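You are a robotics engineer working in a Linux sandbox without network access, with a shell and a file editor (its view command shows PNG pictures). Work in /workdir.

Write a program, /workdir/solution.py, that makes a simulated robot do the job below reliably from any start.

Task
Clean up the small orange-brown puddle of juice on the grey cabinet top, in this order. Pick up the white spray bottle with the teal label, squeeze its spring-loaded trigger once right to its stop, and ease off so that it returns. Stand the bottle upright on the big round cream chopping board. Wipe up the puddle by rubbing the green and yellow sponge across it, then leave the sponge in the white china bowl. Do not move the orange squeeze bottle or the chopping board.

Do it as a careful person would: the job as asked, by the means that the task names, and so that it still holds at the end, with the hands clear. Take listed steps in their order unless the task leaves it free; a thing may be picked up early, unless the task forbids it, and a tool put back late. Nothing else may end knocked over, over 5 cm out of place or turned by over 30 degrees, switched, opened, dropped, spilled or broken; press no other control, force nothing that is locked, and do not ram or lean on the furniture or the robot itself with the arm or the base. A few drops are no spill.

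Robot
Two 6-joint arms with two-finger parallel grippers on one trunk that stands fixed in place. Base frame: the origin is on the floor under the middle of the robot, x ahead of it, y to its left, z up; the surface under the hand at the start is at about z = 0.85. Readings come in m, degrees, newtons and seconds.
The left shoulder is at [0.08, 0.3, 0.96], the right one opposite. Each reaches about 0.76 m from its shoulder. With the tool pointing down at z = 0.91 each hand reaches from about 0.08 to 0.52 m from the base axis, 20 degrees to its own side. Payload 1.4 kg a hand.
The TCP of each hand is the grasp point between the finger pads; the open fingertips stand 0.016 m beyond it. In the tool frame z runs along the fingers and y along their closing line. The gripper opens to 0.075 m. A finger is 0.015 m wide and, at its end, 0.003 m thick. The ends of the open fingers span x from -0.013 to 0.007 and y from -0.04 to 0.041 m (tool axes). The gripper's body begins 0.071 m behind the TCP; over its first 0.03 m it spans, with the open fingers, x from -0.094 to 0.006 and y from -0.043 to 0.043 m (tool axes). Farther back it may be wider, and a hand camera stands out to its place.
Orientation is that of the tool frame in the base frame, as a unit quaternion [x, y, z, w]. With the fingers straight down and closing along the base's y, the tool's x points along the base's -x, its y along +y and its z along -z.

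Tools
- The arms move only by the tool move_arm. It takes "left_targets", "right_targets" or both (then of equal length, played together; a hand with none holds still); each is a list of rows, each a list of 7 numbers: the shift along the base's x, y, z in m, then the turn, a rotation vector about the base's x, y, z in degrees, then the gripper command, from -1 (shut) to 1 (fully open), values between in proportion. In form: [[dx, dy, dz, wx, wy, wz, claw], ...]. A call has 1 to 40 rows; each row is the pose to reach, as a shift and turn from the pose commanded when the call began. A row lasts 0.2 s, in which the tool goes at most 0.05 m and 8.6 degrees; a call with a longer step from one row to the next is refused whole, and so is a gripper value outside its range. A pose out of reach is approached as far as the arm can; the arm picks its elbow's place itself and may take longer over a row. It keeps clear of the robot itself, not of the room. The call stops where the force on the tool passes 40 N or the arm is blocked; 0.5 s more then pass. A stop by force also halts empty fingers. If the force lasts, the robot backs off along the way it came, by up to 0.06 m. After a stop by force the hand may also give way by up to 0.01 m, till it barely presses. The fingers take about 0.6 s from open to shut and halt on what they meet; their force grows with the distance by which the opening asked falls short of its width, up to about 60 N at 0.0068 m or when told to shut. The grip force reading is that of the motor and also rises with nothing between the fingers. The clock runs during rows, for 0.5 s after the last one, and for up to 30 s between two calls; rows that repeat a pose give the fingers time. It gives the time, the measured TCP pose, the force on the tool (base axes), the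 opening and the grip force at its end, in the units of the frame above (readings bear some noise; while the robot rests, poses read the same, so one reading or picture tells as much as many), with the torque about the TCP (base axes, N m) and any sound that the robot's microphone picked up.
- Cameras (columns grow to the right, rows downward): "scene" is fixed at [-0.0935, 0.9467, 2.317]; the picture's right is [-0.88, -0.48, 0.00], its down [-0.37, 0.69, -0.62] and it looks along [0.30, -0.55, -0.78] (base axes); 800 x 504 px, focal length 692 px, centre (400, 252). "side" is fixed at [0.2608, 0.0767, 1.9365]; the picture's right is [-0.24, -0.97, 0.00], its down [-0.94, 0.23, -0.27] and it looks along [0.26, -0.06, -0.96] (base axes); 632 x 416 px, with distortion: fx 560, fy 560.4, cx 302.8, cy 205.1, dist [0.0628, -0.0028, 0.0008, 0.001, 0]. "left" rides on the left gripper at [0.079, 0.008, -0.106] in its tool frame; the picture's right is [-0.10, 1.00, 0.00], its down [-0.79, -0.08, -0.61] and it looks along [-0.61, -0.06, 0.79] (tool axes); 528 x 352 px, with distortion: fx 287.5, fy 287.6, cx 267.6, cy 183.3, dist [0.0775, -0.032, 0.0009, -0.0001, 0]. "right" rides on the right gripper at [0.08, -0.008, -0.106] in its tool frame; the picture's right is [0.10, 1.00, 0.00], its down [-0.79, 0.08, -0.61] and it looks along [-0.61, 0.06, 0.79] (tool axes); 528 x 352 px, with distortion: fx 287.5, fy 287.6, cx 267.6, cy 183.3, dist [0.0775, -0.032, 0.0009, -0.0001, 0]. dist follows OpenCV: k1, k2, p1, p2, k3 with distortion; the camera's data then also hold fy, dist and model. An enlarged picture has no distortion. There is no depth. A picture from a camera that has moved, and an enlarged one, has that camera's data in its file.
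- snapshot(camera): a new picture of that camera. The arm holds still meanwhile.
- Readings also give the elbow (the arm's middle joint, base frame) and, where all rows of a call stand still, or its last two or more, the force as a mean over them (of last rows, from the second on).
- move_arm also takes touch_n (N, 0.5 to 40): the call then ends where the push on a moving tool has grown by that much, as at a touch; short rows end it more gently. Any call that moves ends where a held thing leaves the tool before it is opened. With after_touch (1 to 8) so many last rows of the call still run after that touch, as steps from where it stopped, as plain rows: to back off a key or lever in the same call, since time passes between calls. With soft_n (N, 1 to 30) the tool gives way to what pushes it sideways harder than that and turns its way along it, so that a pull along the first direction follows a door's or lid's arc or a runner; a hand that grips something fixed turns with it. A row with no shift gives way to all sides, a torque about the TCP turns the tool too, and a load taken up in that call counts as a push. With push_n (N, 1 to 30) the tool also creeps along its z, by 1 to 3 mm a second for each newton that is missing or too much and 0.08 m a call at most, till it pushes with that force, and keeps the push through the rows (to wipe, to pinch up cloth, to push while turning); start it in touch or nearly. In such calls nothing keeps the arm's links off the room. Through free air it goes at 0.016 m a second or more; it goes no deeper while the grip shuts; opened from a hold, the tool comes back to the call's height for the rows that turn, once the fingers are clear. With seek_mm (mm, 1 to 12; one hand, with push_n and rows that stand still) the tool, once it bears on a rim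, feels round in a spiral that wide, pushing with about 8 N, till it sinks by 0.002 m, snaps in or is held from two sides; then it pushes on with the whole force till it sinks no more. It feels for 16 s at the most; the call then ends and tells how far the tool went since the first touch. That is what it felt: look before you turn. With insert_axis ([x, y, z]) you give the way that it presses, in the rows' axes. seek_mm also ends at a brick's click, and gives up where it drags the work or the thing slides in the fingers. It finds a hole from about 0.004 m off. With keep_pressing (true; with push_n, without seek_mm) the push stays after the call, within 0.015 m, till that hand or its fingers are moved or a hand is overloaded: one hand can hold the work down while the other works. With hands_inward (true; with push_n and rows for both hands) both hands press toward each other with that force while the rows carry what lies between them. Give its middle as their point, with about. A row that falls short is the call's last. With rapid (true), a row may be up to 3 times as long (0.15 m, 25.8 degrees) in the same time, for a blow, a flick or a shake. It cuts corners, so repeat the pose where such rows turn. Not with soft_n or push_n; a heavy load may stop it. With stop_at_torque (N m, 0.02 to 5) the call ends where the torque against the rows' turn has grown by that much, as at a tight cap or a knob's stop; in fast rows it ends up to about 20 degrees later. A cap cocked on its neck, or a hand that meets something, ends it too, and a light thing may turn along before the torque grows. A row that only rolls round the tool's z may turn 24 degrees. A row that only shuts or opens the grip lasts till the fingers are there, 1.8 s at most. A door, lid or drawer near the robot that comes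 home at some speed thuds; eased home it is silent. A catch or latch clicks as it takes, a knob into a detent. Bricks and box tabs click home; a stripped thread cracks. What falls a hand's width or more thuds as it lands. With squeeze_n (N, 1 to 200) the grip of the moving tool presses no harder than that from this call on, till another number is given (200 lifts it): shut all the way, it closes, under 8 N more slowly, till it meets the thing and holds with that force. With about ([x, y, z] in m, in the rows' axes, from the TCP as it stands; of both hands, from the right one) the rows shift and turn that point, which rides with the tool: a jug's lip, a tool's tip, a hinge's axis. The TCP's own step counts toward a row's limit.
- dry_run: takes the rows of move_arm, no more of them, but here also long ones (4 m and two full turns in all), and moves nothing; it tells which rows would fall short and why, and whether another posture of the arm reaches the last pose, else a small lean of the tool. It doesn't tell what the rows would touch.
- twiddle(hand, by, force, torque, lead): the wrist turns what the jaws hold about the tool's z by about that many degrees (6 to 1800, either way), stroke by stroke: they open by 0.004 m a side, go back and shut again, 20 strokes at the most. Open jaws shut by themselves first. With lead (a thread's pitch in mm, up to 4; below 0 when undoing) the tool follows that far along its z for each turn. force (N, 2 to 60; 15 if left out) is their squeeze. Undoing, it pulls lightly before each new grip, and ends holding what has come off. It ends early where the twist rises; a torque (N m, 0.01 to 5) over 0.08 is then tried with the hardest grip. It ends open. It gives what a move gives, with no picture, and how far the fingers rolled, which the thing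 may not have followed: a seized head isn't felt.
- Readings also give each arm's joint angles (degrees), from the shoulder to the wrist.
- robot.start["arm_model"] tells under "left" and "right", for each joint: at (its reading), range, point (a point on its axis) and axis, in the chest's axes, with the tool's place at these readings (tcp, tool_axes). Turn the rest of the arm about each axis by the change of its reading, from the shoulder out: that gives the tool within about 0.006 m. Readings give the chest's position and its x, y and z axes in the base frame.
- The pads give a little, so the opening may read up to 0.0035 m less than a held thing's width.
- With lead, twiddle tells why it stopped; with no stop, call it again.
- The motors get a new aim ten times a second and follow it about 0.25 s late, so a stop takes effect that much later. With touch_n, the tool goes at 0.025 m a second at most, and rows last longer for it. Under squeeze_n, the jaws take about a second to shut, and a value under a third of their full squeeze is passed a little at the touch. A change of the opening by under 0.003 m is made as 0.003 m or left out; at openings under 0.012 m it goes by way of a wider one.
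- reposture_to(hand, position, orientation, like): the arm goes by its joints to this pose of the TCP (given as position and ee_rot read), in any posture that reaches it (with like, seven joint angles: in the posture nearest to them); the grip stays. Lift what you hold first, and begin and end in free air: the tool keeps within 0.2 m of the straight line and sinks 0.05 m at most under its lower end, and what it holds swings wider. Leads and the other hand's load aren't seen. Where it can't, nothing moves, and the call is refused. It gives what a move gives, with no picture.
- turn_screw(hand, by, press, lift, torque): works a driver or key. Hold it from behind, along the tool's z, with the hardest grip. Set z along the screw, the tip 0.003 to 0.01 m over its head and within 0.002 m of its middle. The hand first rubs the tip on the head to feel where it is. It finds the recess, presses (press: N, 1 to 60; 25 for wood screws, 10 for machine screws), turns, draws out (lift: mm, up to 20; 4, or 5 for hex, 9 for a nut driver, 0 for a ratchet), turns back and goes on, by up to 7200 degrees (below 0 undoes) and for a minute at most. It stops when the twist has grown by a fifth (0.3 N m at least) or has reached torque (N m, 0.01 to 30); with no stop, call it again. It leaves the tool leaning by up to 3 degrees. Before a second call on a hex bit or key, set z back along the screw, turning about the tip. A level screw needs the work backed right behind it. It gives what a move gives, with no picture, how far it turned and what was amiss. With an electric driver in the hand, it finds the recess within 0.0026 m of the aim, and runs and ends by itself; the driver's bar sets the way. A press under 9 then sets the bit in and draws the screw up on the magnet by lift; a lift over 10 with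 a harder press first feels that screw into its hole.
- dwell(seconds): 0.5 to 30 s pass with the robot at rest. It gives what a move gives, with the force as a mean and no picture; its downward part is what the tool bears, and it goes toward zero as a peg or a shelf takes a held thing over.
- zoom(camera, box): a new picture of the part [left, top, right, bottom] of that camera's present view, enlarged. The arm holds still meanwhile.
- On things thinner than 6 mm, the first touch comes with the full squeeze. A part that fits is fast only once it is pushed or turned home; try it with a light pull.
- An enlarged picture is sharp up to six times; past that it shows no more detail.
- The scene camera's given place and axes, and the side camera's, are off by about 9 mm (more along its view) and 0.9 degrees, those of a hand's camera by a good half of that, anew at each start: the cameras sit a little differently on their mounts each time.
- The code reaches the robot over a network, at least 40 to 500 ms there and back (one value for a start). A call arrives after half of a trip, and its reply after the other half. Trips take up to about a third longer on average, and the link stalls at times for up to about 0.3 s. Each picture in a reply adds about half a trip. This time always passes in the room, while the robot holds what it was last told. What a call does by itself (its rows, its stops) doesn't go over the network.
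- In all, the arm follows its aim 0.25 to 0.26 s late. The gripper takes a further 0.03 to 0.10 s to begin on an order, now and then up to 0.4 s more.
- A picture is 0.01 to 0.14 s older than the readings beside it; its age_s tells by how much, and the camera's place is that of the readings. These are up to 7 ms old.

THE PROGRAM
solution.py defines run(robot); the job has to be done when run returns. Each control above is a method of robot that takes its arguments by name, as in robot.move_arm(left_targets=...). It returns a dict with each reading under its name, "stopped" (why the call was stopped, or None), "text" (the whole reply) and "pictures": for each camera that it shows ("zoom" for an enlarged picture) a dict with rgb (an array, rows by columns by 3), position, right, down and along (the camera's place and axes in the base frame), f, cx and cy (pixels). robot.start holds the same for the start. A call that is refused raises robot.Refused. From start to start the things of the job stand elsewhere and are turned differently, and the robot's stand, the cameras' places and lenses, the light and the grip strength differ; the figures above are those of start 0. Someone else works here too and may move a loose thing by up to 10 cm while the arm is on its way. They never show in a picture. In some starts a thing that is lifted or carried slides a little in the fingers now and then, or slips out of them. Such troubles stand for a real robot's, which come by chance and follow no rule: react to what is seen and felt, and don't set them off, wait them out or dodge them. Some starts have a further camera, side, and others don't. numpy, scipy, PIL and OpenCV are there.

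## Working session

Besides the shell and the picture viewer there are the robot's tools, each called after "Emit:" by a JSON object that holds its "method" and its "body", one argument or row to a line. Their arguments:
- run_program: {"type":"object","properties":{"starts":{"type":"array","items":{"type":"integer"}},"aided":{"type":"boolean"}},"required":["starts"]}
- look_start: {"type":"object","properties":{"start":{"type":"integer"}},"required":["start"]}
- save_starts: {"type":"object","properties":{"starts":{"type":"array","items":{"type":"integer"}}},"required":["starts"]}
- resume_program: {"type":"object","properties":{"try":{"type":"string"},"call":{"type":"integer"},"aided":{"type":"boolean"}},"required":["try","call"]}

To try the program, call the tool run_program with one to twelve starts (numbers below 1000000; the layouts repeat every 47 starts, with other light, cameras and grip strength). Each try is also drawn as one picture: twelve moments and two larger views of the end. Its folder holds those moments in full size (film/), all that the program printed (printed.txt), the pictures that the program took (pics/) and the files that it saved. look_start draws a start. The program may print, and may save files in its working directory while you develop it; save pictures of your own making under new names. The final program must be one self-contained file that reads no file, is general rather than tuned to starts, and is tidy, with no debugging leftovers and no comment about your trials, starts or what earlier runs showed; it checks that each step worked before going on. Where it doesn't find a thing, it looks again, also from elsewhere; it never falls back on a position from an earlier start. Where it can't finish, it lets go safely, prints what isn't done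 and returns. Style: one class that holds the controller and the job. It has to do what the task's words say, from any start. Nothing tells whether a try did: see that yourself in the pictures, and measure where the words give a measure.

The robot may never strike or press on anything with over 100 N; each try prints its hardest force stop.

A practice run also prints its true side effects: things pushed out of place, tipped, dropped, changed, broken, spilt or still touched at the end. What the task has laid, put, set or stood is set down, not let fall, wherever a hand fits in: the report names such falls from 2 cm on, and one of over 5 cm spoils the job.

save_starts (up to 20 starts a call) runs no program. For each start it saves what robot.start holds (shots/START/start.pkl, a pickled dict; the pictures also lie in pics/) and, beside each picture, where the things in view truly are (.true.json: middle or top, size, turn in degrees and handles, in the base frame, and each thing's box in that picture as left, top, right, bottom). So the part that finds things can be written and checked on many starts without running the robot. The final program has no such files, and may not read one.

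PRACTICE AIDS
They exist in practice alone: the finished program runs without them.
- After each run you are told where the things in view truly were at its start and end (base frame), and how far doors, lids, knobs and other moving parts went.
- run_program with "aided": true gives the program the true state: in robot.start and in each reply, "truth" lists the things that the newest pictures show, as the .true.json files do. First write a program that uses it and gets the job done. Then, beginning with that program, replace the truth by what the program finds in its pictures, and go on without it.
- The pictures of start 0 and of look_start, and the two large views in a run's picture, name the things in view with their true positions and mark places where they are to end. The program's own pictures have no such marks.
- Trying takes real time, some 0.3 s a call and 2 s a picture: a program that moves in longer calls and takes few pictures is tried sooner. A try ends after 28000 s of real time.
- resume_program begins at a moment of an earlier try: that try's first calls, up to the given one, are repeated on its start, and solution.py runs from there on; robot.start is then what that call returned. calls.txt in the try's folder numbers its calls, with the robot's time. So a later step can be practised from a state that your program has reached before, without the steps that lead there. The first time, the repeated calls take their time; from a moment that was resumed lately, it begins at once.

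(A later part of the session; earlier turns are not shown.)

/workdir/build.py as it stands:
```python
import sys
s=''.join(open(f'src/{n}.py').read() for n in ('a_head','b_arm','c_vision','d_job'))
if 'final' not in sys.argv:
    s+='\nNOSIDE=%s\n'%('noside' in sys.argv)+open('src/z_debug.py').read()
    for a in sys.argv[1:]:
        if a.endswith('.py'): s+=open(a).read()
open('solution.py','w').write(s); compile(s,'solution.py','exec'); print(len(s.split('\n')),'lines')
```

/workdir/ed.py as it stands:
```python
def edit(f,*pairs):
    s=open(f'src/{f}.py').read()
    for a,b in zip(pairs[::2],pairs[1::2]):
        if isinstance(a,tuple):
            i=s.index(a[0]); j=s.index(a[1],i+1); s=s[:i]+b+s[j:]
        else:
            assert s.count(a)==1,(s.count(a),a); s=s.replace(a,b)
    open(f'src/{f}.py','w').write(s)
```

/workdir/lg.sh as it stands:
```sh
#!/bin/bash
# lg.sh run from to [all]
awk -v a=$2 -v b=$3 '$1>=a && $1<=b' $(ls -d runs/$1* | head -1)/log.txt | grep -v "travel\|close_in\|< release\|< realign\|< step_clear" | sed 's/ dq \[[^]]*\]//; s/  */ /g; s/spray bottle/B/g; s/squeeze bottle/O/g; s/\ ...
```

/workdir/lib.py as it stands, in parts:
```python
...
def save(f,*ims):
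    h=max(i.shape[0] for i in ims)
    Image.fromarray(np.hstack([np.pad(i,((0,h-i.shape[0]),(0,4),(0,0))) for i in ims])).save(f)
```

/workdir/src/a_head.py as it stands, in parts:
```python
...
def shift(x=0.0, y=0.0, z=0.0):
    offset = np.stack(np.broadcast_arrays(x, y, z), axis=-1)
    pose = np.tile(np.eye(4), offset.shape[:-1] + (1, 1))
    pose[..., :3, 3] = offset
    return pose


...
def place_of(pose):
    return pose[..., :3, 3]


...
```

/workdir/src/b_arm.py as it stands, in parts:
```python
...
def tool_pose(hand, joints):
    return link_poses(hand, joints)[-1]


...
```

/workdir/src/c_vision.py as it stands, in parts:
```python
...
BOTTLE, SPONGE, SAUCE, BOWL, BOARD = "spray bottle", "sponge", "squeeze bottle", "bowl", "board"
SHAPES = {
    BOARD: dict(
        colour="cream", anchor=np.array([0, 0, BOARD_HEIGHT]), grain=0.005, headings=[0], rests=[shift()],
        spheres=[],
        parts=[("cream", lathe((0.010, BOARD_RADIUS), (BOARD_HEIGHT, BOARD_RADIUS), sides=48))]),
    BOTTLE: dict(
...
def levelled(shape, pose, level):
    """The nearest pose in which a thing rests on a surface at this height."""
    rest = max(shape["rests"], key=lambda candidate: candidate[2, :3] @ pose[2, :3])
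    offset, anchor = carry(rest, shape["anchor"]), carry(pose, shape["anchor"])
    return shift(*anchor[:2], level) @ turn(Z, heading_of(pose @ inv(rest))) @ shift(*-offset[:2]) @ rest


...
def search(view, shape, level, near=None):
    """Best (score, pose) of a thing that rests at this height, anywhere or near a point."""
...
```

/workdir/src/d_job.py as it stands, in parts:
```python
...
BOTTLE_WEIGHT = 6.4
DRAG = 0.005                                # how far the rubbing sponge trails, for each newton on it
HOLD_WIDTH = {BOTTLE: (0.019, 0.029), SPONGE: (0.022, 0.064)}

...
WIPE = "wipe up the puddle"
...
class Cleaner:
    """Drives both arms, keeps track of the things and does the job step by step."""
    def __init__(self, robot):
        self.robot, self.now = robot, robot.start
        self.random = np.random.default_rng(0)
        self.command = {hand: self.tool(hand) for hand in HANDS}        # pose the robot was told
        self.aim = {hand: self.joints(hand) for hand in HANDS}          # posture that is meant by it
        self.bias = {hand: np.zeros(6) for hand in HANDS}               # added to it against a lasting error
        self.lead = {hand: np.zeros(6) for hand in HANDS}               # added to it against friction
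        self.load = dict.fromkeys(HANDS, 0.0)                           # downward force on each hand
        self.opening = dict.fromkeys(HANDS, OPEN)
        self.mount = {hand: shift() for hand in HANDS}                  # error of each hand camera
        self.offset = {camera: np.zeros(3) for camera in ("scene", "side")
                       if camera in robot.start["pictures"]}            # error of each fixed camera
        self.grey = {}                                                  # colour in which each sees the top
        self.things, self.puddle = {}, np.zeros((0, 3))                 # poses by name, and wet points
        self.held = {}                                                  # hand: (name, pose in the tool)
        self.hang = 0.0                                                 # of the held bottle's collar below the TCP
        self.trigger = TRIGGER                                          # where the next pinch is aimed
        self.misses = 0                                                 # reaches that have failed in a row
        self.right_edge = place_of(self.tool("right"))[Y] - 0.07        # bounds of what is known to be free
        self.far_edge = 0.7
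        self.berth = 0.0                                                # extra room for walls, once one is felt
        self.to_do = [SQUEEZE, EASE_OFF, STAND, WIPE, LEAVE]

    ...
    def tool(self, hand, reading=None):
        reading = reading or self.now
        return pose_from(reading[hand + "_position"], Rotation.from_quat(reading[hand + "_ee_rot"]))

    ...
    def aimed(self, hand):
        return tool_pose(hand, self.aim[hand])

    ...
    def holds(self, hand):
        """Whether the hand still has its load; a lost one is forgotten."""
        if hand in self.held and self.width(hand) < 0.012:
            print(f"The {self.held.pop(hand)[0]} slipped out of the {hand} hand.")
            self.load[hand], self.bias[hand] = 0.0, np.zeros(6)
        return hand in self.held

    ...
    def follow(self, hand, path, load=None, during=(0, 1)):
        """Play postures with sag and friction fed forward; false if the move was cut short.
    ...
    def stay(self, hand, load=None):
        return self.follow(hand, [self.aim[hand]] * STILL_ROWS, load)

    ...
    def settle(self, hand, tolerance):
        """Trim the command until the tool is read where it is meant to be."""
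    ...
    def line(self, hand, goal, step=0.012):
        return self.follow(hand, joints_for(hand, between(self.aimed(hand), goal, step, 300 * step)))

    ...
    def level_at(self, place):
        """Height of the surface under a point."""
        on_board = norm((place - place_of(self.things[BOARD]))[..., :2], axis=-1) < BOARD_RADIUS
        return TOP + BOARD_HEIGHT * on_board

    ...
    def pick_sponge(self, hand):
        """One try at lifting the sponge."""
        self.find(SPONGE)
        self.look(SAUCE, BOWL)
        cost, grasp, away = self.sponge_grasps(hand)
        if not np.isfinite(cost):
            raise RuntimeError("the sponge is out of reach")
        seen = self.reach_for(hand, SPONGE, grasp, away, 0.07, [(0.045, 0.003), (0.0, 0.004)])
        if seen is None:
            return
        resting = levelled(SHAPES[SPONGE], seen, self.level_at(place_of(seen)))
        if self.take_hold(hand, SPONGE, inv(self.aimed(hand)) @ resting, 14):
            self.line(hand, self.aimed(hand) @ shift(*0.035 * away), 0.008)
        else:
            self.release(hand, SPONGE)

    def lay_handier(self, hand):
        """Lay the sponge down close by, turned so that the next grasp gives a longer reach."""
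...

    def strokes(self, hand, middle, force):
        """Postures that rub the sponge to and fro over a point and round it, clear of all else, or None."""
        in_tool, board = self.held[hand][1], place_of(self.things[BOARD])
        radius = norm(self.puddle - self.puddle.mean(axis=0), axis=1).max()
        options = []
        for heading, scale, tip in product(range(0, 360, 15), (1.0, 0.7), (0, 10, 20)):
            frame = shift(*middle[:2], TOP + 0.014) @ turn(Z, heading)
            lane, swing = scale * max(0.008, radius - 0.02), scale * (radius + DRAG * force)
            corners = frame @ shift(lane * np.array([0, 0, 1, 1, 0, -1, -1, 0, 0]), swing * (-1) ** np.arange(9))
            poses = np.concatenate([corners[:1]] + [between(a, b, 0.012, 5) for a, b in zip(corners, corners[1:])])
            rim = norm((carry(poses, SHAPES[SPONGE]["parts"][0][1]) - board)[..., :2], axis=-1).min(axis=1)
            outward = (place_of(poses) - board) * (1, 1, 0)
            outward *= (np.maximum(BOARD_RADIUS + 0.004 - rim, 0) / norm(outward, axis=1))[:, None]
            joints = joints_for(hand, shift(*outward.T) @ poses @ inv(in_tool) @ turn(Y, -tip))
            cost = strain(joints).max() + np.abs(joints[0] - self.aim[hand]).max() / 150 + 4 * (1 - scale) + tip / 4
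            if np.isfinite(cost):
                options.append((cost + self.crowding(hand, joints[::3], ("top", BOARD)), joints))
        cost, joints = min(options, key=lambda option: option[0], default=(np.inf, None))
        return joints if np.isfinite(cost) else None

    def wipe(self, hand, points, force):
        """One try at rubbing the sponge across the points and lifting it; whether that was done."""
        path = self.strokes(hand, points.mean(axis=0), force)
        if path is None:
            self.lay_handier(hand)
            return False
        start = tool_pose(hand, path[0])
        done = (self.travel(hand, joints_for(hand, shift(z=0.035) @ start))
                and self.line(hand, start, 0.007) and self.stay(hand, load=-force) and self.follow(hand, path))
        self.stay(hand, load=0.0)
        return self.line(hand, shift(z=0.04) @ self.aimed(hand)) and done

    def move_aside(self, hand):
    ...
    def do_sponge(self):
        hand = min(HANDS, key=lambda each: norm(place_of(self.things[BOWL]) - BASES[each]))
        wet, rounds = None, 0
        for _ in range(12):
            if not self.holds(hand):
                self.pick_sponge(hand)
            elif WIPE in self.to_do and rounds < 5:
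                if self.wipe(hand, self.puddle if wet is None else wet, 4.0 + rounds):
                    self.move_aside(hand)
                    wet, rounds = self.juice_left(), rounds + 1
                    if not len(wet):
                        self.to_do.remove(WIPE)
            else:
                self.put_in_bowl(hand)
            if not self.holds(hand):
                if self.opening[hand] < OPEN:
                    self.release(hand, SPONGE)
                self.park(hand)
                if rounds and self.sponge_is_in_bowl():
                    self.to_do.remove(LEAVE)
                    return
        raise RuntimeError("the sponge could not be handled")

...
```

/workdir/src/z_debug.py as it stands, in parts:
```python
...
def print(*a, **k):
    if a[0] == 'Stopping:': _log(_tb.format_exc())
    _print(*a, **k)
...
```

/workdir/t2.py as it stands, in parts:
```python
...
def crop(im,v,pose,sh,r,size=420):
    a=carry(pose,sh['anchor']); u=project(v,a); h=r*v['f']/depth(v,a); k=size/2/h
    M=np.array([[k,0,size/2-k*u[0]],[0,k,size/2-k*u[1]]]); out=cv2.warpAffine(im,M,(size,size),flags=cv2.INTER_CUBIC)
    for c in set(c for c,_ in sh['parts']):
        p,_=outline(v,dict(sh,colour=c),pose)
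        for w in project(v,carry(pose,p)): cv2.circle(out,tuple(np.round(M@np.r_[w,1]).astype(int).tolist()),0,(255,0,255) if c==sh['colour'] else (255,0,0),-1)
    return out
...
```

```bash
cd /workdir && ./lg.sh 055 58 115 | cut -c1-190; grep -n "locate_puddle\|realign" runs/055_start181/log.txt
```

```text
 58 < spot O = (.6792,<.4957 -.3797 .8500 o 8 0 0>) TRUE [.489, -.355, .956] yaw 117.0 tilt 1 
 58 < spot bowl = (.7251,<.6937 -.2746 .8500 o 1 0 0>) TRUE [.683, -.261, .878] yaw 55.0 tilt 0 
 58 < sponge_grasps right = (1.718,<.0000 .0000 .0080 t -0 62 -6>,[-.469 0 -.883]) 
 58 route gaps .034 .025 .025 .1s
 59 . 105.5 r 17 <.4855 -.2633 .9342 t 60 67 -6> e [2 1 3] F7 lag3 w .0751 .0 
 60 < spot sponge = (.6116,<.4936 -.2605 .8660 o 60 0 0>) TRUE [.488, -.248, .867] yaw 68 top .883 
 61 track .96
 61 < sight_of right sponge = <.4942 -.2532 .8761 o 71 2 -3> TRUE [.488, -.248, .867] yaw 68 top .883 
 62 . 108.0 r 6 <.4882 -.2487 .9285 t 71 64 -9> e [0 0 0] F3 lag5 w .0751 .1 
 63 track .93
 63 < sight_of right sponge = <.4969 -.2492 .8750 o 71 1 -2> TRUE [.488, -.248, .867] yaw 68 top .883 
 64 . 109.1 r 1 <.4913 -.2471 .9300 t 71 63 -9> e [ 1 -1 3] F7 lag3 w .0751 .0 
 65 . 110.2 r 2 <.4915 -.2453 .9268 t 71 63 -8> e [ 1 1 -1] F4 lag2 w .0751 .2 
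 66 track .85
 66 < sight_of right sponge = <.4973 -.2476 .8720 o 69 -0 -2> TRUE [.488, -.248, .867] yaw 68 top .883 
 67 . 112.2 r 6 <.4972 -.2473 .8823 t 69 62 -8> e [0 1 1] F3 lag7 w .0751 .1 
 68 track .84
 68 < sight_of right sponge = <.4939 -.2391 .8645 o 65 -4 -3> TRUE [.489, -.248, .867] yaw 68 top .883 
 69 . 113.7 r 3 <.4941 -.2425 .8779 t 65 58 -10> e [ 1 -3 5] F4 lag6 w .0751 .1 
 70 . 114.8 r 2 <.4936 -.2420 .8766 t 64 58 -9> e [ 0 -3 4] F6 lag14 w .0748 .0 
 71 . 115.8 r 2 <.4936 -.2419 .8765 t 64 58 -9> e [ 0 -2 4] F7 lag16 w .0751 .1 
 72 . 116.8 r 2 <.4936 -.2418 .8762 t 64 58 -9> e [ 0 -2 4] F8 lag18 w .0748 .0 
 73 track .85
 73 < sight_of right sponge = <.4928 -.2491 .8719 o 70 1 -3> TRUE [.489, -.248, .867] yaw 68 top .883 
 73 > realign [.001 .017 .002]
 74 . 120.5 r 2 <.4938 -.2370 .8751 t 64 56 -9> e [1 2 3] F8 lag16 w .0408 9.9 
 74 < take_hold right sponge = True 
 75 . 122.1 r 5 <.4889 -.2365 .9006 t 65 57 -9> e [ 2 3 -6] F2 lag8 w .0374 8.6 
 75 < pick_sponge = None 
 75 > wipe right arr(379, 3) 4
 75 route gaps .016 .016 .031 .3s
 76 . 128.7 r 26 <.4594 -.0514 .8990 t 70 57 -8> e [-1 4 -6] F4 lag9 w .0374 8.6 
 77 . 130.6 r 6 <.4623 -.0517 .8772 t 70 56 -9> e [2 4 7] F8 lag20 w .0377 9.8 
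 78 . 131.6 r 2 <.4611 -.0512 .8762 t 70 56 -9> e [0 5 6] F10 lag45 w .0377 9.5 
 79 . 140.2 r 40 <.4764 -.0532 .8764 t 70 56 -9> e [16 3 6] F9 lag36 w .0292 12.8 
 80 . 148.9 r 40 <.4867 -.0598 .8781 t 69 56 -12> e [26 -4 8] F9 lag43 w .0292 12.3 
 81 . 149.7 r 1 <.4838 -.0582 .8792 t 68 55 -13> e [23 -2 9] F9 lag50 w .0292 12.1 
 82 . 150.7 r 2 <.4807 -.0544 .8803 t 69 55 -13> e [20 1 10] F4 lag30 w .0292 13.4 
 83 . 152.2 r 4 <.4600 -.0524 .9029 t 70 58 -8> e [-1 3 -8] F2 lag10 w .0292 13.9 
 83 < wipe = True 
 83 > move_aside right
 83 route gaps .036 .036 .051 .4s
 84 . 155.4 r 11 <.5816 -.1289 .9447 t 70 57 -8> e [ 1 7 -6] F11 lag6 w .0292 13.5 
 84 < move_aside = None 
 85 INTOOL sponge [-4. 4. -9.] z .929 tilt None
 85 wetview seen 1.00 max 1.00 [130.084 117.574 114.152]
 85 < juice_left = arr(211, 3) 
 85 > wipe right arr(211, 3) 5
 85 route gaps .051 .031 .031 .1s
 86 . 159.6 r 14 <.4899 -.0142 .8965 t 40 58 -8> e [-3 5 -9] F1 lag6 w .0292 12.7 
 87 . 161.5 r 6 <.4936 -.0146 .8776 t 40 56 -9> e [1 5 7] F7 lag22 w .0292 14.1 
 88 . 162.6 r 2 <.4929 -.0148 .8758 t 40 56 -8> e [0 5 5] F12 lag54 w .0292 13.6 
 89 . 171.2 r 40 <.5410 -.0511 .8761 t 40 56 -8> e [ 48 -32 6] F11 lag44 w .0292 13.2 
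 90 . 179.8 r 40 <.5305 -.0634 .8728 t 44 59 -0> e [ 38 -44 2] F13 lag49 w .0292 12.2 
 91 . 182.3 r 9 <.5167 -.0465 .8785 t 35 56 -14> e [ 24 -27 8] F10 lag63 w .0289 10.8 
 92 . 183.3 r 2 <.5047 -.0205 .8797 t 38 55 -12> e [12 -1 9] F9 lag26 w .0292 13.8 
 93 . 184.8 r 4 <.4921 -.0174 .8999 t 40 58 -8> e [ 0 2 -11] F3 lag12 w .0292 12.5 
 93 < wipe = True 
 93 > move_aside right
 93 route gaps .036 .036 .076 .0s
 94 . 186.6 r 6 <.4924 -.1739 .9399 t 40 58 -8> e [ 0 6 -11] F6 lag6 w .0292 13.0 
 94 < move_aside = None 
 95 INTOOL sponge [-4. -1. -9.] z .924 tilt None
 95 wetview seen 1.00 max .00 [110.578 99.457 95.488]
 95 < juice_left = [] 
 95 > put_in_bowl right
 96 INTOOL sponge [-4. -1. -9.] z .924 tilt None
 96 < spot O = (.06221,<.3939 .2340 .8500 o 5 0 0>) TRUE [.489, -.355, .956] yaw 117.0 tilt 1 
 97 INTOOL sponge [-4. -1. -9.] z .924 tilt None
 97 < spot O = (.6663,<.4899 -.3561 .8500 o 2 0 0>) TRUE [.489, -.355, .956] yaw 117.0 tilt 1 
 98 INTOOL sponge [-4. -1. -9.] z .924 tilt None
 98 < spot bowl = (.5824,<.6909 -.2569 .8500 o -1 0 0>) TRUE [.683, -.261, .878] yaw 55.0 tilt 0 
 99 INTOOL sponge [-4. -1. -9.] z .924 tilt None
 99 < spot bowl = (.8227,<.6875 -.2558 .8500 o 0 0 0>) TRUE [.683, -.261, .878] yaw 55.0 tilt 0 
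 99 route gaps .076 .031 .031 .1s
100 . 192.6 r 17 <.6965 -.2489 .9526 t 23 38 -6> e [ 1 6 -11] F3 lag9 w .0292 13.0 
101 . 193.6 r 2 <.6952 -.2530 .9528 t 23 38 -6> e [ 0 2 -11] F5 lag10 w .0292 12.7 
102 . 194.6 r 2 <.6954 -.2547 .9550 t 22 38 -6> e [ 0 0 -8] F4 lag15 w .0292 12.9 
103 . 195.7 r 2 <.6970 -.2549 .9678 t 22 37 -7> e [2 0 4] F3 lag12 w .0292 13.2 
104 INTOOL sponge [ -4. 4. -15.] z .945 tilt None
104 < spot bowl = (.3741,<.6921 -.2539 .8500 o -4 0 0>) TRUE [.683, -.261, .878] yaw 55.0 tilt 0 
105 INTOOL sponge [ -4. 4. -15.] z .945 tilt None
105 < spot bowl = (.5297,<.6855 -.2535 .8500 o 1 0 0>) TRUE [.683, -.261, .878] yaw 55.0 tilt 0 
106 . 199.3 r 10 <.6967 -.2546 .9053 t 22 37 -7> e [1 0 7] F4 lag9 w .0292 12.7 
106 > release right sponge
107 . 200.7 r 2 <.6960 -.2547 .9028 t 22 37 -7> e [1 0 4] F1 lag6 w .0422 7.3 
108 . 202.3 r 2 <.6959 -.2547 .9026 t 22 37 -7> e [1 0 4] F4 lag6 w .0751 .1 
109 . 204.2 r 6 <.6963 -.2554 .9662 t 22 37 -7> e [1 0 3] F10 lag10 w .0751 .0 
109 < put_in_bowl = None 
109 route gaps .031 .031 .034 .1s
110 . 209.9 r 25 <.2945 -.2213 1.0613 t 18 28 -0> e [-1 2 2] F2 lag6 w .0751 .1 
111 < spot bowl = (.2868,<.5723 .3765 .8500 o 0 0 0>) TRUE [.683, -.261, .878] yaw 55.0 tilt 0 
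112 < spot bowl = (.5653,<.6872 -.2559 .8500 o 1 0 0>) TRUE [.683, -.261, .878] yaw 55.0 tilt 0 
113 < sponge_is_in_bowl = True 
113 > let_go
113 < let_go = None 
113 END [] mount {left:<.0067 .0007 .0045 o 0 0 0>,right:<.0023 -.0053 .0037 o 0 0 0>} offset {scene:[-.02 .041 0 ],side:[-0 .002 0 ]} cpu 40
49: 12 < locate_puddle = None 
79: 24  > realign [-0.009  0    -0.008]
80: 24  < realign = None 
182: 73  > realign [0.001 0.017 0.002]
183: 73  < realign = None 
```

```bash
cd /workdir && cat src/b_arm.py; grep -n "SPONGE" src/c_vision.py src/a_head.py
```

```text
# ---------------------------------------------------------------- the arms

# Joints: swing, shoulder, elbow, wrist pitch, wrist yaw, wrist roll.
BASES = {"left": np.array([0.06, 0.3, 0.96]), "right": np.array([0.06, -0.3, 0.96])}
UPPER_ARM, FOREARM, WRIST, TOOL = 0.264, np.array([-0.06, 0.0, 0.245]), 0.074, np.array([0.044, 0.0, 0.1663])
LOWEST = np.array([-100.0, -86.0, 25.0, -87.0, -87.0, -116.0])
HIGHEST = np.array([100.0, 116.0, 172.0, 87.0, 87.0, 116.0])
STIFFNESS = np.radians([80.0, 80.0, 80.0, 10.0, 10.0, 10.0])    # N m for each degree of deflection
FRICTION = np.array([0.2, 0.6, 0.55, 0.4, 0.25, 0.25])          # degrees by which a joint trails

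# Spheres (x, y, z, radius) that cover the upper arm, forearm, wrist and gripper, each in its frame.
LINK_SPHERES = [
    [(0, 0, z, 0.04) for z in (0.07, 0.12, 0.17, 0.22)],
    [(0, 0, 0, 0.045), (-0.035, 0, 0.03, 0.04)] + [(-0.06, 0, z, 0.032) for z in (0.07, 0.11, 0.15, 0.2)],
    [(0, 0, 0, 0.04), (-0.045, 0, 0.03, 0.035), (-0.057, 0, 0.074, 0.038)],
    [(-0.044, 0, z, 0.033) for z in (-0.11, -0.14, -0.17)]
    + [(x, y, -0.08, 0.019) for x in (-0.01, -0.044, -0.078) for y in (-0.04, 0, 0.04)]
    + [(x, 0, -0.12, 0.014) for x in (0.0, 0.025, 0.05)] + [(0.085, 0, -0.118, 0.025)]]
FROM_WRIST = slice(len(LINK_SPHERES[0]) + len(LINK_SPHERES[1]), None)
FINGER_SPHERES = [(0, 0.002, 0.01, 0.007), (-0.001, 0.004, -0.006, 0.008), (-0.018, 0.004, -0.006, 0.008),
                  (-0.003, 0.006, -0.027, 0.01), (-0.036, 0.006, -0.027, 0.01),
                  (-0.005, 0.008, -0.05, 0.012), (-0.032, 0.008, -0.05, 0.012), (-0.06, 0.008, -0.05, 0.012)]


def link_poses(hand, joints):
    swing, shoulder, elbow, pitch, yaw, roll = np.moveaxis(joints, -1, 0)
    upper = shift(*BASES[hand]) @ turn(Z, swing) @ shift(0.02) @ turn(Y, shoulder)
    fore = upper @ shift(z=UPPER_ARM) @ turn(Y, elbow)
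    wrist = fore @ shift(*FOREARM) @ turn(Y, pitch)
    return upper, fore, wrist, wrist @ shift(z=WRIST) @ turn(X, yaw) @ turn(Z, roll) @ shift(*TOOL)


def tool_pose(hand, joints):
    return link_poses(hand, joints)[-1]


def joints_for(hand, tool):
    """Joint angles for tool poses; out of reach, the elbow comes out beyond its limit."""
    x, y, z = np.moveaxis(carry(tool, -TOOL) - BASES[hand], -1, 0)
    swing = np.arctan2(y, x)
    local = turn(Z, -np.degrees(swing)) @ tool
    pitch = np.arctan2(local[..., 0, 2], local[..., 2, 2]) % (2 * np.pi)
    out, up = np.hypot(x, y) - 0.02 - WRIST * np.sin(pitch), z - WRIST * np.cos(pitch)
    fore = norm(FOREARM)
    bend = np.arccos(np.clip((out ** 2 + up ** 2 - UPPER_ARM ** 2 - fore ** 2) / (2 * UPPER_ARM * fore), -1, 1))
    shoulder = np.arctan2(out, up) - np.arctan2(fore * np.sin(bend), UPPER_ARM + fore * np.cos(bend))
    elbow = bend - np.arctan2(FOREARM[0], FOREARM[2])
    yaw, roll = -np.arcsin(np.clip(local[..., 1, 2], -1, 1)), np.arctan2(local[..., 1, 0], local[..., 1, 1])
    return np.degrees(np.stack([swing, shoulder, elbow, pitch - shoulder - elbow, yaw, roll], axis=-1))


def sag(hand, joints, load):
    """Extra command with which the soft joints bear a downward force at the TCP."""
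    nudged = tool_pose(hand, joints[..., None, :] + 0.01 * np.eye(6))[..., 2, 3]
    lever = (nudged - tool_pose(hand, joints)[..., None, 2, 3]) / np.radians(0.01)
    return lever * np.asarray(load)[..., None] / STIFFNESS


def slack(joints):
    """Degrees left to the nearest joint limit."""
    return np.minimum(joints - LOWEST, HIGHEST - joints).min(axis=-1)


def within_limits(joints, give):
    """Postures kept to the limits, the elbow's widened by `give`; a stretched arm is drawn in along its line."""
    over = np.maximum(LOWEST[2] - give - joints[..., 2:3], 0)
    return np.clip(joints + over * (0, -0.49, 1, -0.51, 0, 0), LOWEST - (0, 0, give, 0, 0, 0), HIGHEST)


def strain(joints):
    """Cost of a posture: it grows near the joint limits and as the arm stretches."""
    cost = ramp(slack(joints), 12, 0) ** 2 + ramp(joints[..., 2], 60, 25) ** 2
    return np.where(slack(joints) < 0, np.inf, cost)


def arm_spheres(hand, joints, opening=OPEN, held=()):
    """Centres and radii of the spheres that cover an arm and what it holds."""
    fingers = [(x, side * (opening / 2 + y), z, r) for x, y, z, r in FINGER_SPHERES for side in (-1, 1)]
    groups = [np.array(group) for group in LINK_SPHERES[:3] + [LINK_SPHERES[3] + fingers + list(held)]]
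    centres = [carry(pose, group[:, :3]) for pose, group in zip(link_poses(hand, joints), groups)]
    return np.concatenate(centres, axis=-2), np.vstack(groups)[:, 3]


def solid_distance(solid, points):
    """Signed distance to a solid (pose, half sizes, radius of its upright edges)."""
    pose, half, corner = solid
    x, y, z = np.moveaxis(np.abs((points - place_of(pose)) @ pose[:3, :3]) - half, -1, 0)

    def joined(a, b):
        return np.sqrt(np.maximum(a, 0) ** 2 + np.maximum(b, 0) ** 2) + np.minimum(np.maximum(a, b), 0)

    return joined(joined(x + corner, y + corner) - corner, z)


def sphere_gap(first, second):
    """Smallest gap between two sets of spheres."""
    (a, a_radii), (b, b_radii) = first, second
    squares = (a ** 2).sum(-1)[..., None] + (b ** 2).sum(-1)[..., None, :] - 2 * a @ np.swapaxes(b, -1, -2)
    return (np.sqrt(np.maximum(squares, 0)) - a_radii[:, None] - b_radii).min(axis=(-1, -2))


def block(low, high):
    low, high = np.array(low), np.array(high)
    return shift(*(low + high) / 2), (high - low) / 2, 0.0


src/c_vision.py:41:BOTTLE, SPONGE, SAUCE, BOWL, BOARD = "spray bottle", "sponge", "squeeze bottle", "bowl", "board"
src/c_vision.py:70:    SPONGE: dict(
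```

```bash
cd /workdir && cat > wst.py <<'E'
import glob,re,sys,numpy as np
for d in sorted(glob.glob('runs/*/log.txt')):
    r=int(d.split('/')[1][:3])
    if r<int(sys.argv[1]) or r>int(sys.argv[2]): continue
    L=open(d).read().split('\n'); out=[]; inw=False; es=[]
    g=''
    for l in L:
        if '< sponge_grasps' in l: g=re.search(r' t ([-\d ]+)>',l); g=g[1] if g else ''
        if '> wipe' in l: inw=True; es=[]; n=re.search(r'arr\((\d+)',l); n=n[1] if n else '?'
        elif '< wipe' in l: inw=False
        elif inw and ' . ' in l:
            m=re.search(r' [rl] (\d+) <.*?> e \[([-\d ]+)\]',l)
            if m and int(m[1])==40: e=np.array(m[2].split(),int); es.append('%d/%d'%(np.hypot(*e[:2]),e[2]))
        elif '< juice_left' in l:
            m=re.search(r'arr\((\d+)',l); out.append('%s[%s]->%s'%(n,' '.join(es),m[1] if m else 0))
    if out: print(d.split('/')[1].replace('start',''),'('+g+')',' ; '.join(out))
E
python wst.py 36 55; for d in runs/05[124]_*; do echo -n "$(basename $d | sed s/start//):$(wc -l < $d/calls.txt) "; done
```

```text
037_47 (-180 50 0) 375[28/-1 25/0]->0
037_56 (180 56 12) 404[69/0 94/-4]->0
037_57 (-0 44 0) 385[33/4 31/5]->0
037_61 (-0 44 -6) 374[32/4 34/3]->0
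037_96 (-8 56 -6) 388[65/1 89/-3]->0
037_99 (-180 44 0) 418[74/-1 94/0]->0
039_108 (180 38 -6) 383[31/3 31/5]->0
042_120 (-8 56 -6) 406[46/2 71/1]->0
042_44 (-180 44 0) 364[25/3 22/4]->8 ; 8[74/4 87/1]->0
042_99 (-180 50 0) 394[52/-2 78/-1]->0
043_111 (-0 80 -6) 426[56/-6]->0
043_120 (-8 62 -12) 405[45/3 71/1]->0
045_141 (-180 50 0) 422[75/1 92/0]->0
047_141 (-180 50 0) 425[73/-1 94/-2]->0
048_133 (-0 -268 -18) 399[43/0 65/-2]->0
049_113 (-0 56 -12) 396[44/0 72/-2]->0
049_62 (-180 62 -12) 358[50/-1 77/1]->0
050_113 (-0 56 -12) 397[49/4 72/2]->0
053_148 (-0 56 -6) 361[26/2 27/2]->0
053_166 (-0 38 -6) 360[30/1 31/1]->0
053_167 (-8 56 -6) 392[46/4 73/3]->0
053_168 (-180 44 0) 399[49/1 71/1]->0
053_169 (-0 50 -6) 390[41/0 70/-1]->0
053_170 (-0 50 0) 386[68/1 93/0]->0
053_171 (-0 44 0) 363[28/5 28/5]->0
053_172 (-180 68 0) 383[49/0 75/1]->0
055_181 (-0 62 -6) 379[16/6 26/8]->211 ; 211[57/6 58/2]->0
051_152:88 051_153:95 051_154:84 051_155:86 051_156:89 051_157:84 051_158:106 051_159:86 051_160:90 051_161:95 051_162:103 051_163:92 052_142:91 052_143:85 052_144:87 052_145:84 052_146:98 052_147:91 052_148:93 052_149:87 052_150:81 052_151:93 052_164:88 052_165:88 054_173:89 054_174:101 054_175:92 054_176:96 054_177:92 054_178:92 054_179:93 054_180:100 054_181:145 054_182:92 054_183:89 054_184:126 
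```

```bash
cd /workdir && ls runs/055_start181 runs/055_start181/film; python - <<'E'
from PIL import Image
import glob
d='runs/055_start181/'
fs=sorted(glob.glob(d+'film/*'))[6:11]
W=Image.new('RGB',(3*600,2*600))
for i,f in enumerate(fs):
    im=Image.open(f).convert('RGB')
    w,h=im.size; cx,cy=int(w*0.52),int(h*0.43); r=int(h*0.16)
    W.paste(im.crop((cx-r,cy-r,cx+r,cy+r)).resize((600,600),Image.LANCZOS),((i%3)*600,(i//3)*600))
im=Image.open(d+'wet_085.png').convert('RGB'); w,h=im.size
W.paste(im.crop((w//2-h//2,0,w//2+h//2,h)).resize((600,600)),(1200,600))
W.save('v/b.png')
E
```

```text
runs/055_start181:
calls.txt
film
film.png
fit_018.pkl
fit_018.png
fit_020.pkl
fit_020.png
fit_022.pkl
fit_022.png
fit_024.pkl
fit_024.png
fit_027.pkl
fit_027.png
fit_030.pkl
fit_030.png
fit_032.pkl
fit_032.png
fit_034.pkl
fit_034.png
fit_036.pkl
fit_036.png
fit_041.pkl
fit_041.png
fit_045.pkl
fit_045.png
fit_047.pkl
fit_047.png
fit_061.pkl
fit_061.png
fit_063.pkl
fit_063.png
fit_066.pkl
fit_066.png
fit_068.pkl
fit_068.png
fit_073.pkl
fit_073.png
log.txt
pics
printed.txt
solution.py
wet_085.png
wet_095.png

runs/055_start181/film:
00_0s.png
01_22s.png
02_51s.png
03_62s.png
04_74s.png
05_87s.png
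06_106s.png
07_121s.png
08_140s.png
09_160s.png
10_193s.png
11_211s.png
```

View /workdir/v/b.png

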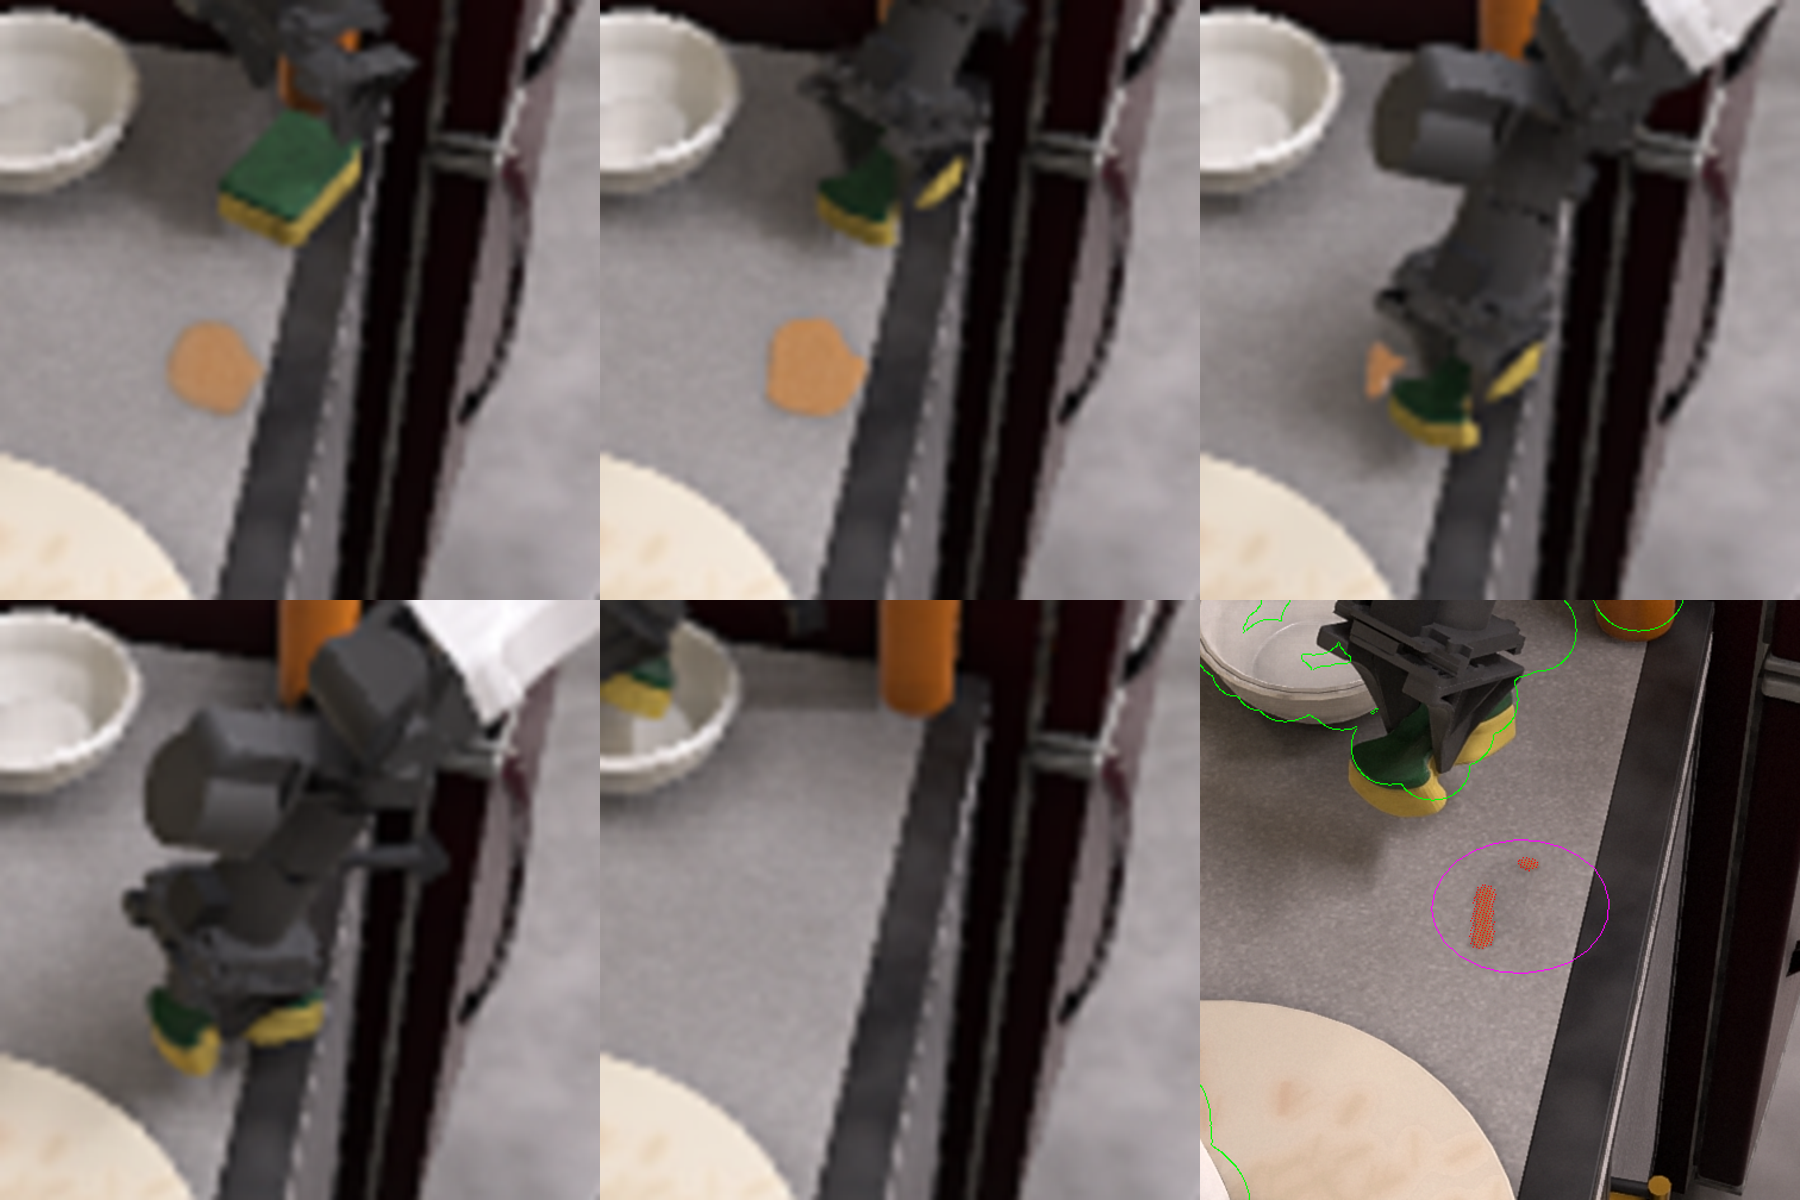

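```bash
cd /workdir && cat > wst.py <<'E'
import glob,re,sys,numpy as np
for d in sorted(glob.glob('runs/*/log.txt')):
    r=int(d.split('/')[1][:3])
    if r<int(sys.argv[1]) or r>int(sys.argv[2]): continue
    L=open(d).read().split('\n'); out=[]; inw=False; es=[]; g=''; zs=[]; mv=[]; it=''; pre=''
    for l in L:
        m=re.search(r' [rl] (\d+) <(.*?)> e \[([-\d ]+)\].*lag(\d+) w ([\d.]+)',l)
        if m: mv.append((int(m[1]),float(m[2].split()[2]),np.array(m[3].split(),int),int(m[4]),float(m[5])))
        if '< sponge_grasps' in l: g=re.search(r' t ([-\d ]+)>',l); g=g[1] if g else ''; zs=[]
        m=re.search(r'sight_of \w+ sponge = <(\S+) (\S+) (\S+)',l)
        if m: zs.append('%d'%round(1000*float(m[3])-867))
        if 'take_hold' in l and 'sponge' in l and len(mv)>2: pre='seen %s tcp %d e%d lag%d'%(','.join(zs),round(mv[-2][1]*1000-867),mv[-2][2][2],mv[-2][3])
        if 'INTOOL sponge' in l and not it: it=re.sub(r'\.| +',' ',re.search(r'\[.*\]',l)[0])
        if '> wipe' in l: inw=True
        elif '< wipe' in l and len(mv)>3: e=mv[-3]; es='lag%d z%d w%d'%(np.hypot(*e[2][:2]),round(e[1]*1000-867),e[4]*1000)
        elif '< juice_left' in l:
            m=re.search(r'arr\((\d+)',l); out.append('[%s]->%s'%(es,m[1] if m else 0))
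    if out: print(d.split('/')[1].replace('start',''),'('+g+')',pre,' '.join(out),re.sub(' +',' ',it))
E
python wst.py 22 55
```

```text
022_5 (-180 44 0) seen -1,-3,-1,-3,-4 tcp 4 e-1 lag9 [lag20 z0 w30]->245 [lag24 z-1 w30]->0 [-2 -4 2 ]
022_61 (-180 44 0) seen 12,13,10,10 tcp 18 e0 lag8 [lag21 z18 w31]->201 [lag27 z14 w32]->0 [-4 4 -4 ]
022_65 (-172 56 18) seen -2,-1,-1,-2 tcp 10 e2 lag10 [lag18 z15 w20]->779 [lag20 z12 w18]->374 [lag19 z12 w16]->0 [ -0 -9 -14 ]
022_66 (-0 56 -12) seen 12,11,11,9 tcp 18 e-2 lag5 [lag17 z20 w32]->243 [lag24 z15 w32]->0 [ 2 -6 -4 ]
028_44 (-180 44 0) seen 16,14,12,14 tcp 22 e2 lag5 [lag14 z24 w32]->24 [lag17 z25 w32]->0 [-7 6 -9 ]
035_44 (-180 44 0) seen 16,14,13,11 tcp 20 e-1 lag6 [lag12 z23 w32]->0 [-9 3 -5 ]
035_91 (-180 44 0) seen 19,14,12,9,13 tcp 16 e-2 lag3 [lag11 z16 w32]->0 [-9 5 -4 ]
037_47 (-180 50 0) seen 0,-1,-2,-1 tcp 4 e-2 lag3 [lag14 z4 w34]->0 [ 1 -2 -0 ]
037_56 (180 56 12) seen 4,3,2 tcp 10 e-1 lag7 [lag10 z10 w33]->0 [-3 -2 -2 ]
037_57 (-0 44 0) seen 2,1,-1 tcp 9 e0 lag5 [lag21 z11 w29]->0 [ 4 2 -5 ]
037_61 (-0 44 -6) seen 11,11,10 tcp 19 e0 lag3 [lag24 z20 w31]->0 [ 4 -3 -4 ]
037_96 (-8 56 -6) seen 0,-1,-2 tcp 7 e0 lag6 [lag12 z7 w32]->0 [ 4 -3 -3 ]
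037_99 (-180 44 0) seen 0,-4,-2,-2,-4,-3 tcp 5 e2 lag5 [lag15 z-1 w31]->0 [-0 -5 0 ]
039_108 (180 38 -6) seen 13,13,8,9 tcp 17 e1 lag4 [lag18 z19 w32]->0 [-8 6 -7 ]
042_120 (-8 56 -6) seen 8,8,6 tcp 16 e0 lag6 [lag13 z17 w32]->0 [ 0 1 -5 ]
042_44 (-180 44 0) seen 15,14,11,15 tcp 18 e-1 lag4 [lag9 z21 w34]->8 [lag16 z22 w32]->0 [-9 6 -7 ]
042_99 (-180 50 0) seen 0,-4,-4,-4,-3 tcp 5 e1 lag4 [lag18 z0 w31]->0 [-2 -4 0 ]
043_111 (-0 80 -6) seen 8,7,3 tcp 14 e0 lag8 [lag10 z10 w35]->0 [ 1 -1 1 ]
043_120 (-8 62 -12) seen 7,9,9,6 tcp 18 e1 lag6 [lag13 z18 w32]->0 [ 1 -2 -3 ]
045_141 (-180 50 0) seen -1,-1,-1 tcp 6 e-1 lag6 [lag17 z6 w33]->0 [-1 -1 -2 ]
047_141 (-180 50 0) seen -1,-1,-1 tcp 6 e-1 lag6 [lag13 z4 w34]->0 [-1 -1 1 ]
048_133 (-0 -268 -18) seen 4,4,2 tcp 12 e0 lag7 [lag9 z11 w32]->0 
049_113 (-0 56 -12) seen 13,11,9 tcp 18 e-1 lag6 [lag15 z17 w34]->0 
049_62 (-180 62 -12) seen 4,2,0,0 tcp 10 e2 lag4 [lag14 z7 w31]->0 
050_113 (-0 56 -12) seen 13,11,9 tcp 19 e0 lag3 [lag19 z22 w30]->0 
053_148 (-0 56 -6) seen 7,6,5 tcp 12 e-2 lag4 [lag16 z14 w33]->0 
053_166 (-0 38 -6) seen -2,-1,-2 tcp 6 e-1 lag5 [lag18 z6 w32]->0 
053_167 (-8 56 -6) seen 8,9,6 tcp 16 e-1 lag5 [lag13 z19 w30]->0 
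053_168 (-180 44 0) seen 1,0,-2 tcp 7 e-1 lag6 [lag14 z7 w33]->0 
053_169 (-0 50 -6) seen 7,7,5 tcp 13 e-1 lag6 [lag13 z13 w33]->0 
053_170 (-0 50 0) seen -8,-8,-7,-6 tcp 0 e-1 lag4 [lag12 z-1 w35]->0 
053_171 (-0 44 0) seen -8,-9,-8 tcp 0 e1 lag5 [lag17 z2 w32]->0 
053_172 (-180 68 0) seen 6,4,2 tcp 11 e-1 lag5 [lag16 z10 w31]->0 
055_181 (-0 62 -6) seen 9,8,5,-2,5 tcp 9 e4 lag18 [lag23 z12 w29]->211 [lag36 z12 w28]->0 [-4 4 -9 ]
```

```bash
cd /workdir && python - <<'E'
exec(open('ed.py').read())
edit('d_job',
'''DRAG = 0.005                                # how far the rubbing sponge trails, for each newton on it
''','''WIPE_FORCE = 4.0
EFFORTS = 3                                 # rounds of wiping with one grasp, each wider and firmer than the last
''',
'''        self.misses = 0                                                 # reaches that have failed in a row
''','''        self.misses = 0                                                 # reaches that have failed in a row
        self.drag = 0.005                                               # how far the sponge trails, for each newton
''',
'''        resting = levelled(SHAPES[SPONGE], seen, self.level_at(place_of(seen)))
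''','''        if FIX_A and self.tool(hand)[Z, 3] > self.aimed(hand)[Z, 3] + 0.003:      # a fingertip bears on the top
            self.bias[hand] = np.zeros(6)
            self.line(hand, shift(z=0.005) @ self.tool(hand), 0.003)
            self.settle(hand, 0.003)
        resting = levelled(SHAPES[SPONGE], seen, self.level_at(place_of(seen)))
''',
'''    def strokes(self, hand, middle, force):''','''    def strokes(self, hand, middle, effort):''',
'''        radius = norm(self.puddle - self.puddle.mean(axis=0), axis=1).max()
''','''        radius = norm(self.puddle - self.puddle.mean(axis=0), axis=1).max() + 0.008 * effort
        lanes = max(0.008, radius - 0.02) * np.array([0, 0, 1, 1, 0, -1, -1, 0, 0])
        ends = np.r_[radius, (radius + self.drag * (WIPE_FORCE + effort)) * np.array([-1, 1] * 4)]
''',
'''            lane, swing = scale * max(0.008, radius - 0.02), scale * (radius + DRAG * force)
            corners = frame @ shift(lane * np.array([0, 0, 1, 1, 0, -1, -1, 0, 0]), swing * (-1) ** np.arange(9))
''','''            corners = frame @ shift(scale * lanes, scale * ends)
''',
'''            if np.isfinite(cost):
                options.append(''','''            cost += 0.5 * effort * self.random.random()
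            if np.isfinite(cost):
                options.append(''',
'''    def wipe(self, hand, points, force):''','''    def wipe(self, hand, points, effort):''',
'''points.mean(axis=0), force)''','''points.mean(axis=0), effort)''',
'''                and self.line(hand, start, 0.007) and self.stay(hand, load=-force) and self.follow(hand, path))
''','''                and self.line(hand, start, 0.007) and self.stay(hand, load=-force) and self.follow(hand, path))
        if done:
            self.drag = min(norm(place_of(self.tool(hand) - self.aimed(hand))[:2]) / force, 0.008)
''',
'''        start = tool_pose(hand, path[0])
''','''        start, force = tool_pose(hand, path[0]), WIPE_FORCE + effort
''',
'''        for _ in range(12):
            if not self.holds(hand):
                self.pick_sponge(hand)
            elif WIPE in self.to_do and rounds < 5:
                if self.wipe(hand, self.puddle if wet is None else wet, 4.0 + rounds):
''','''        for _ in range(20):
            if not self.holds(hand):
                self.pick_sponge(hand)
            elif WIPE in self.to_do and rounds < 2 * EFFORTS:
                if self.wipe(hand, self.puddle if wet is None else wet, rounds % EFFORTS):
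''',
'''                        self.to_do.remove(WIPE)
''','''                        self.to_do.remove(WIPE)
                    elif rounds == EFFORTS and self.holds(hand):
                        self.lay_handier(hand)
''')
E
grep -n "def place_of" -A3 src/a_head.py; grep -n "def between" -A12 src/a_head.py
echo "FIX_A=False" > x_a.py; python build.py x_a.py
```

```text
55:def place_of(pose):
56-    return pose[..., :3, 3]
57-
58-
83:def between(a, b, step, angle_step):
84-    """Poses on the straight way from a to b, without a."""
85-    distance, angle = apart(a, b)
86-    count = int(max(1, np.ceil(distance / step), np.ceil(angle / angle_step)))
87-    share = np.arange(1, count + 1)[:, None] / count
88-    swing = (rotation_of(b) * rotation_of(a).inv()).as_rotvec()
89-    return pose_from(place_of(a) + share * (place_of(b) - place_of(a)),
90-                     Rotation.from_rotvec(share * swing) * rotation_of(a))
91-
92-
93-def combinations(*ranges):
94-    """One flat array for each range; together they list every combination of values."""
95-    return [grid.ravel() for grid in np.meshgrid(*ranges, indexing="ij")]
1726 lines
```

Emit:
{"method": "run_program", "body": {
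  "starts": [181],
  "aided": true
}}

```text
start 181: the program ran to its end; ended at 206 s after 108 calls; force stops 0; side effects: none; picture: runs/056_start181/film.png
truly, at the start (base frame, m): spray bottle middle [0.639, -0.077, 0.985], turned -66.0 degrees; spray bottle trigger middle [0.624, -0.043, 1.075], turned to -0.0 degrees (shut 0.0, open 20.0); chopping board middle [0.633, 0.203, 0.858], turned 8.0 degrees; sponge middle [0.488, -0.248, 0.867]; china bowl middle [0.683, -0.261, 0.878], turned 55.0 degrees; chilli squeeze bottle middle [0.489, -0.355, 0.956], turned 117.0 degrees; cabinet drawer middle [0.549, 0.233, 0.688], slid to 0.0 (shut 0.0, open 0.26); sink scraper middle [0.628, 0.496, 0.859], turned -88.0 degrees; freezer door middle [0.337, -0.665, 1.005], turned to 0.0 degrees (shut 0.0, open 110.0)
truly, at the end (base frame, m): spray bottle middle [0.623, 0.214, 1.001], turned -48.0 degrees; spray bottle trigger middle [0.599, 0.242, 1.092], turned to -0.0 degrees (shut 0.0, open 20.0); chopping board middle [0.633, 0.203, 0.858], turned 8.0 degrees; sponge middle [0.692, -0.258, 0.879]; china bowl middle [0.683, -0.261, 0.878], turned 55.0 degrees; chilli squeeze bottle middle [0.489, -0.355, 0.956], turned 117.0 degrees; spice jar middle [0.463, -0.478, 1.28], turned -118.0 degrees; spice jar middle [0.515, -0.446, 1.278], turned -115.0 degrees; spice jar lid middle [0.463, -0.478, 1.327], turned -118.0 degrees; spice jar lid middle [0.515, -0.446, 1.323], turned -115.0 degrees; spice jar middle [0.442, -0.54, 1.278], turned -132.0 degrees; freezer door middle [0.337, -0.665, 1.005], turned to 0.0 degrees (shut 0.0, open 110.0); spice jar lid middle [0.442, -0.54, 1.323], turned -132.0 degrees; spice jar middle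 [0.57, -0.483, 1.284], turned -110.0 degrees
truly, parts that move: spray bottle trigger turns from 0 (shut) to 20 (open) degrees: -0 at the start, -0 to 20 on the way, -0 at the end; cabinet drawer slides from 0 (shut) to 260 (open) mm: 0 at the start, 0 to 0 on the way, 0 at the end; freezer door turns from 0 (shut) to 110 (open) degrees: 0 at the start, 0 to 0 on the way, 0 at the end; sink tap knob turns from 0 (shut) to 120 (open) degrees: 0 at the start, 0 to 0 on the way, 0 at the end; tall cabinet door turns from 0 (shut) to 88 (open) degrees: 0 at the start, 0 to 0 on the way, 0 at the end
The job is done.
```

```bash
cd /workdir && python wst.py 56 56; python - <<'E'
exec(open('ed.py').read())
edit('d_job','if FIX_A and self.tool','if self.tool')
E
cat > x_a.py <<'E'

_jl = Cleaner.juice_left; _K = [0]
def _j(self):
    r = _jl(self); _K[0] += 1
    if _K[0] > 3: return r
    p = self.puddle
    return p[np.argsort(p[:, 0] if _K[0] == 2 else -p[:, 1])[:15]]
Cleaner.juice_left = _j
E
python build.py x_a.py
```

```text
056_181 (-0 62 -6) seen 10,9,8,-4,6 tcp 10 e5 lag25 [lag23 z12 w27]->325 [lag46 z10 w27]->0 [ 0 4 -11 ]
1733 lines
```

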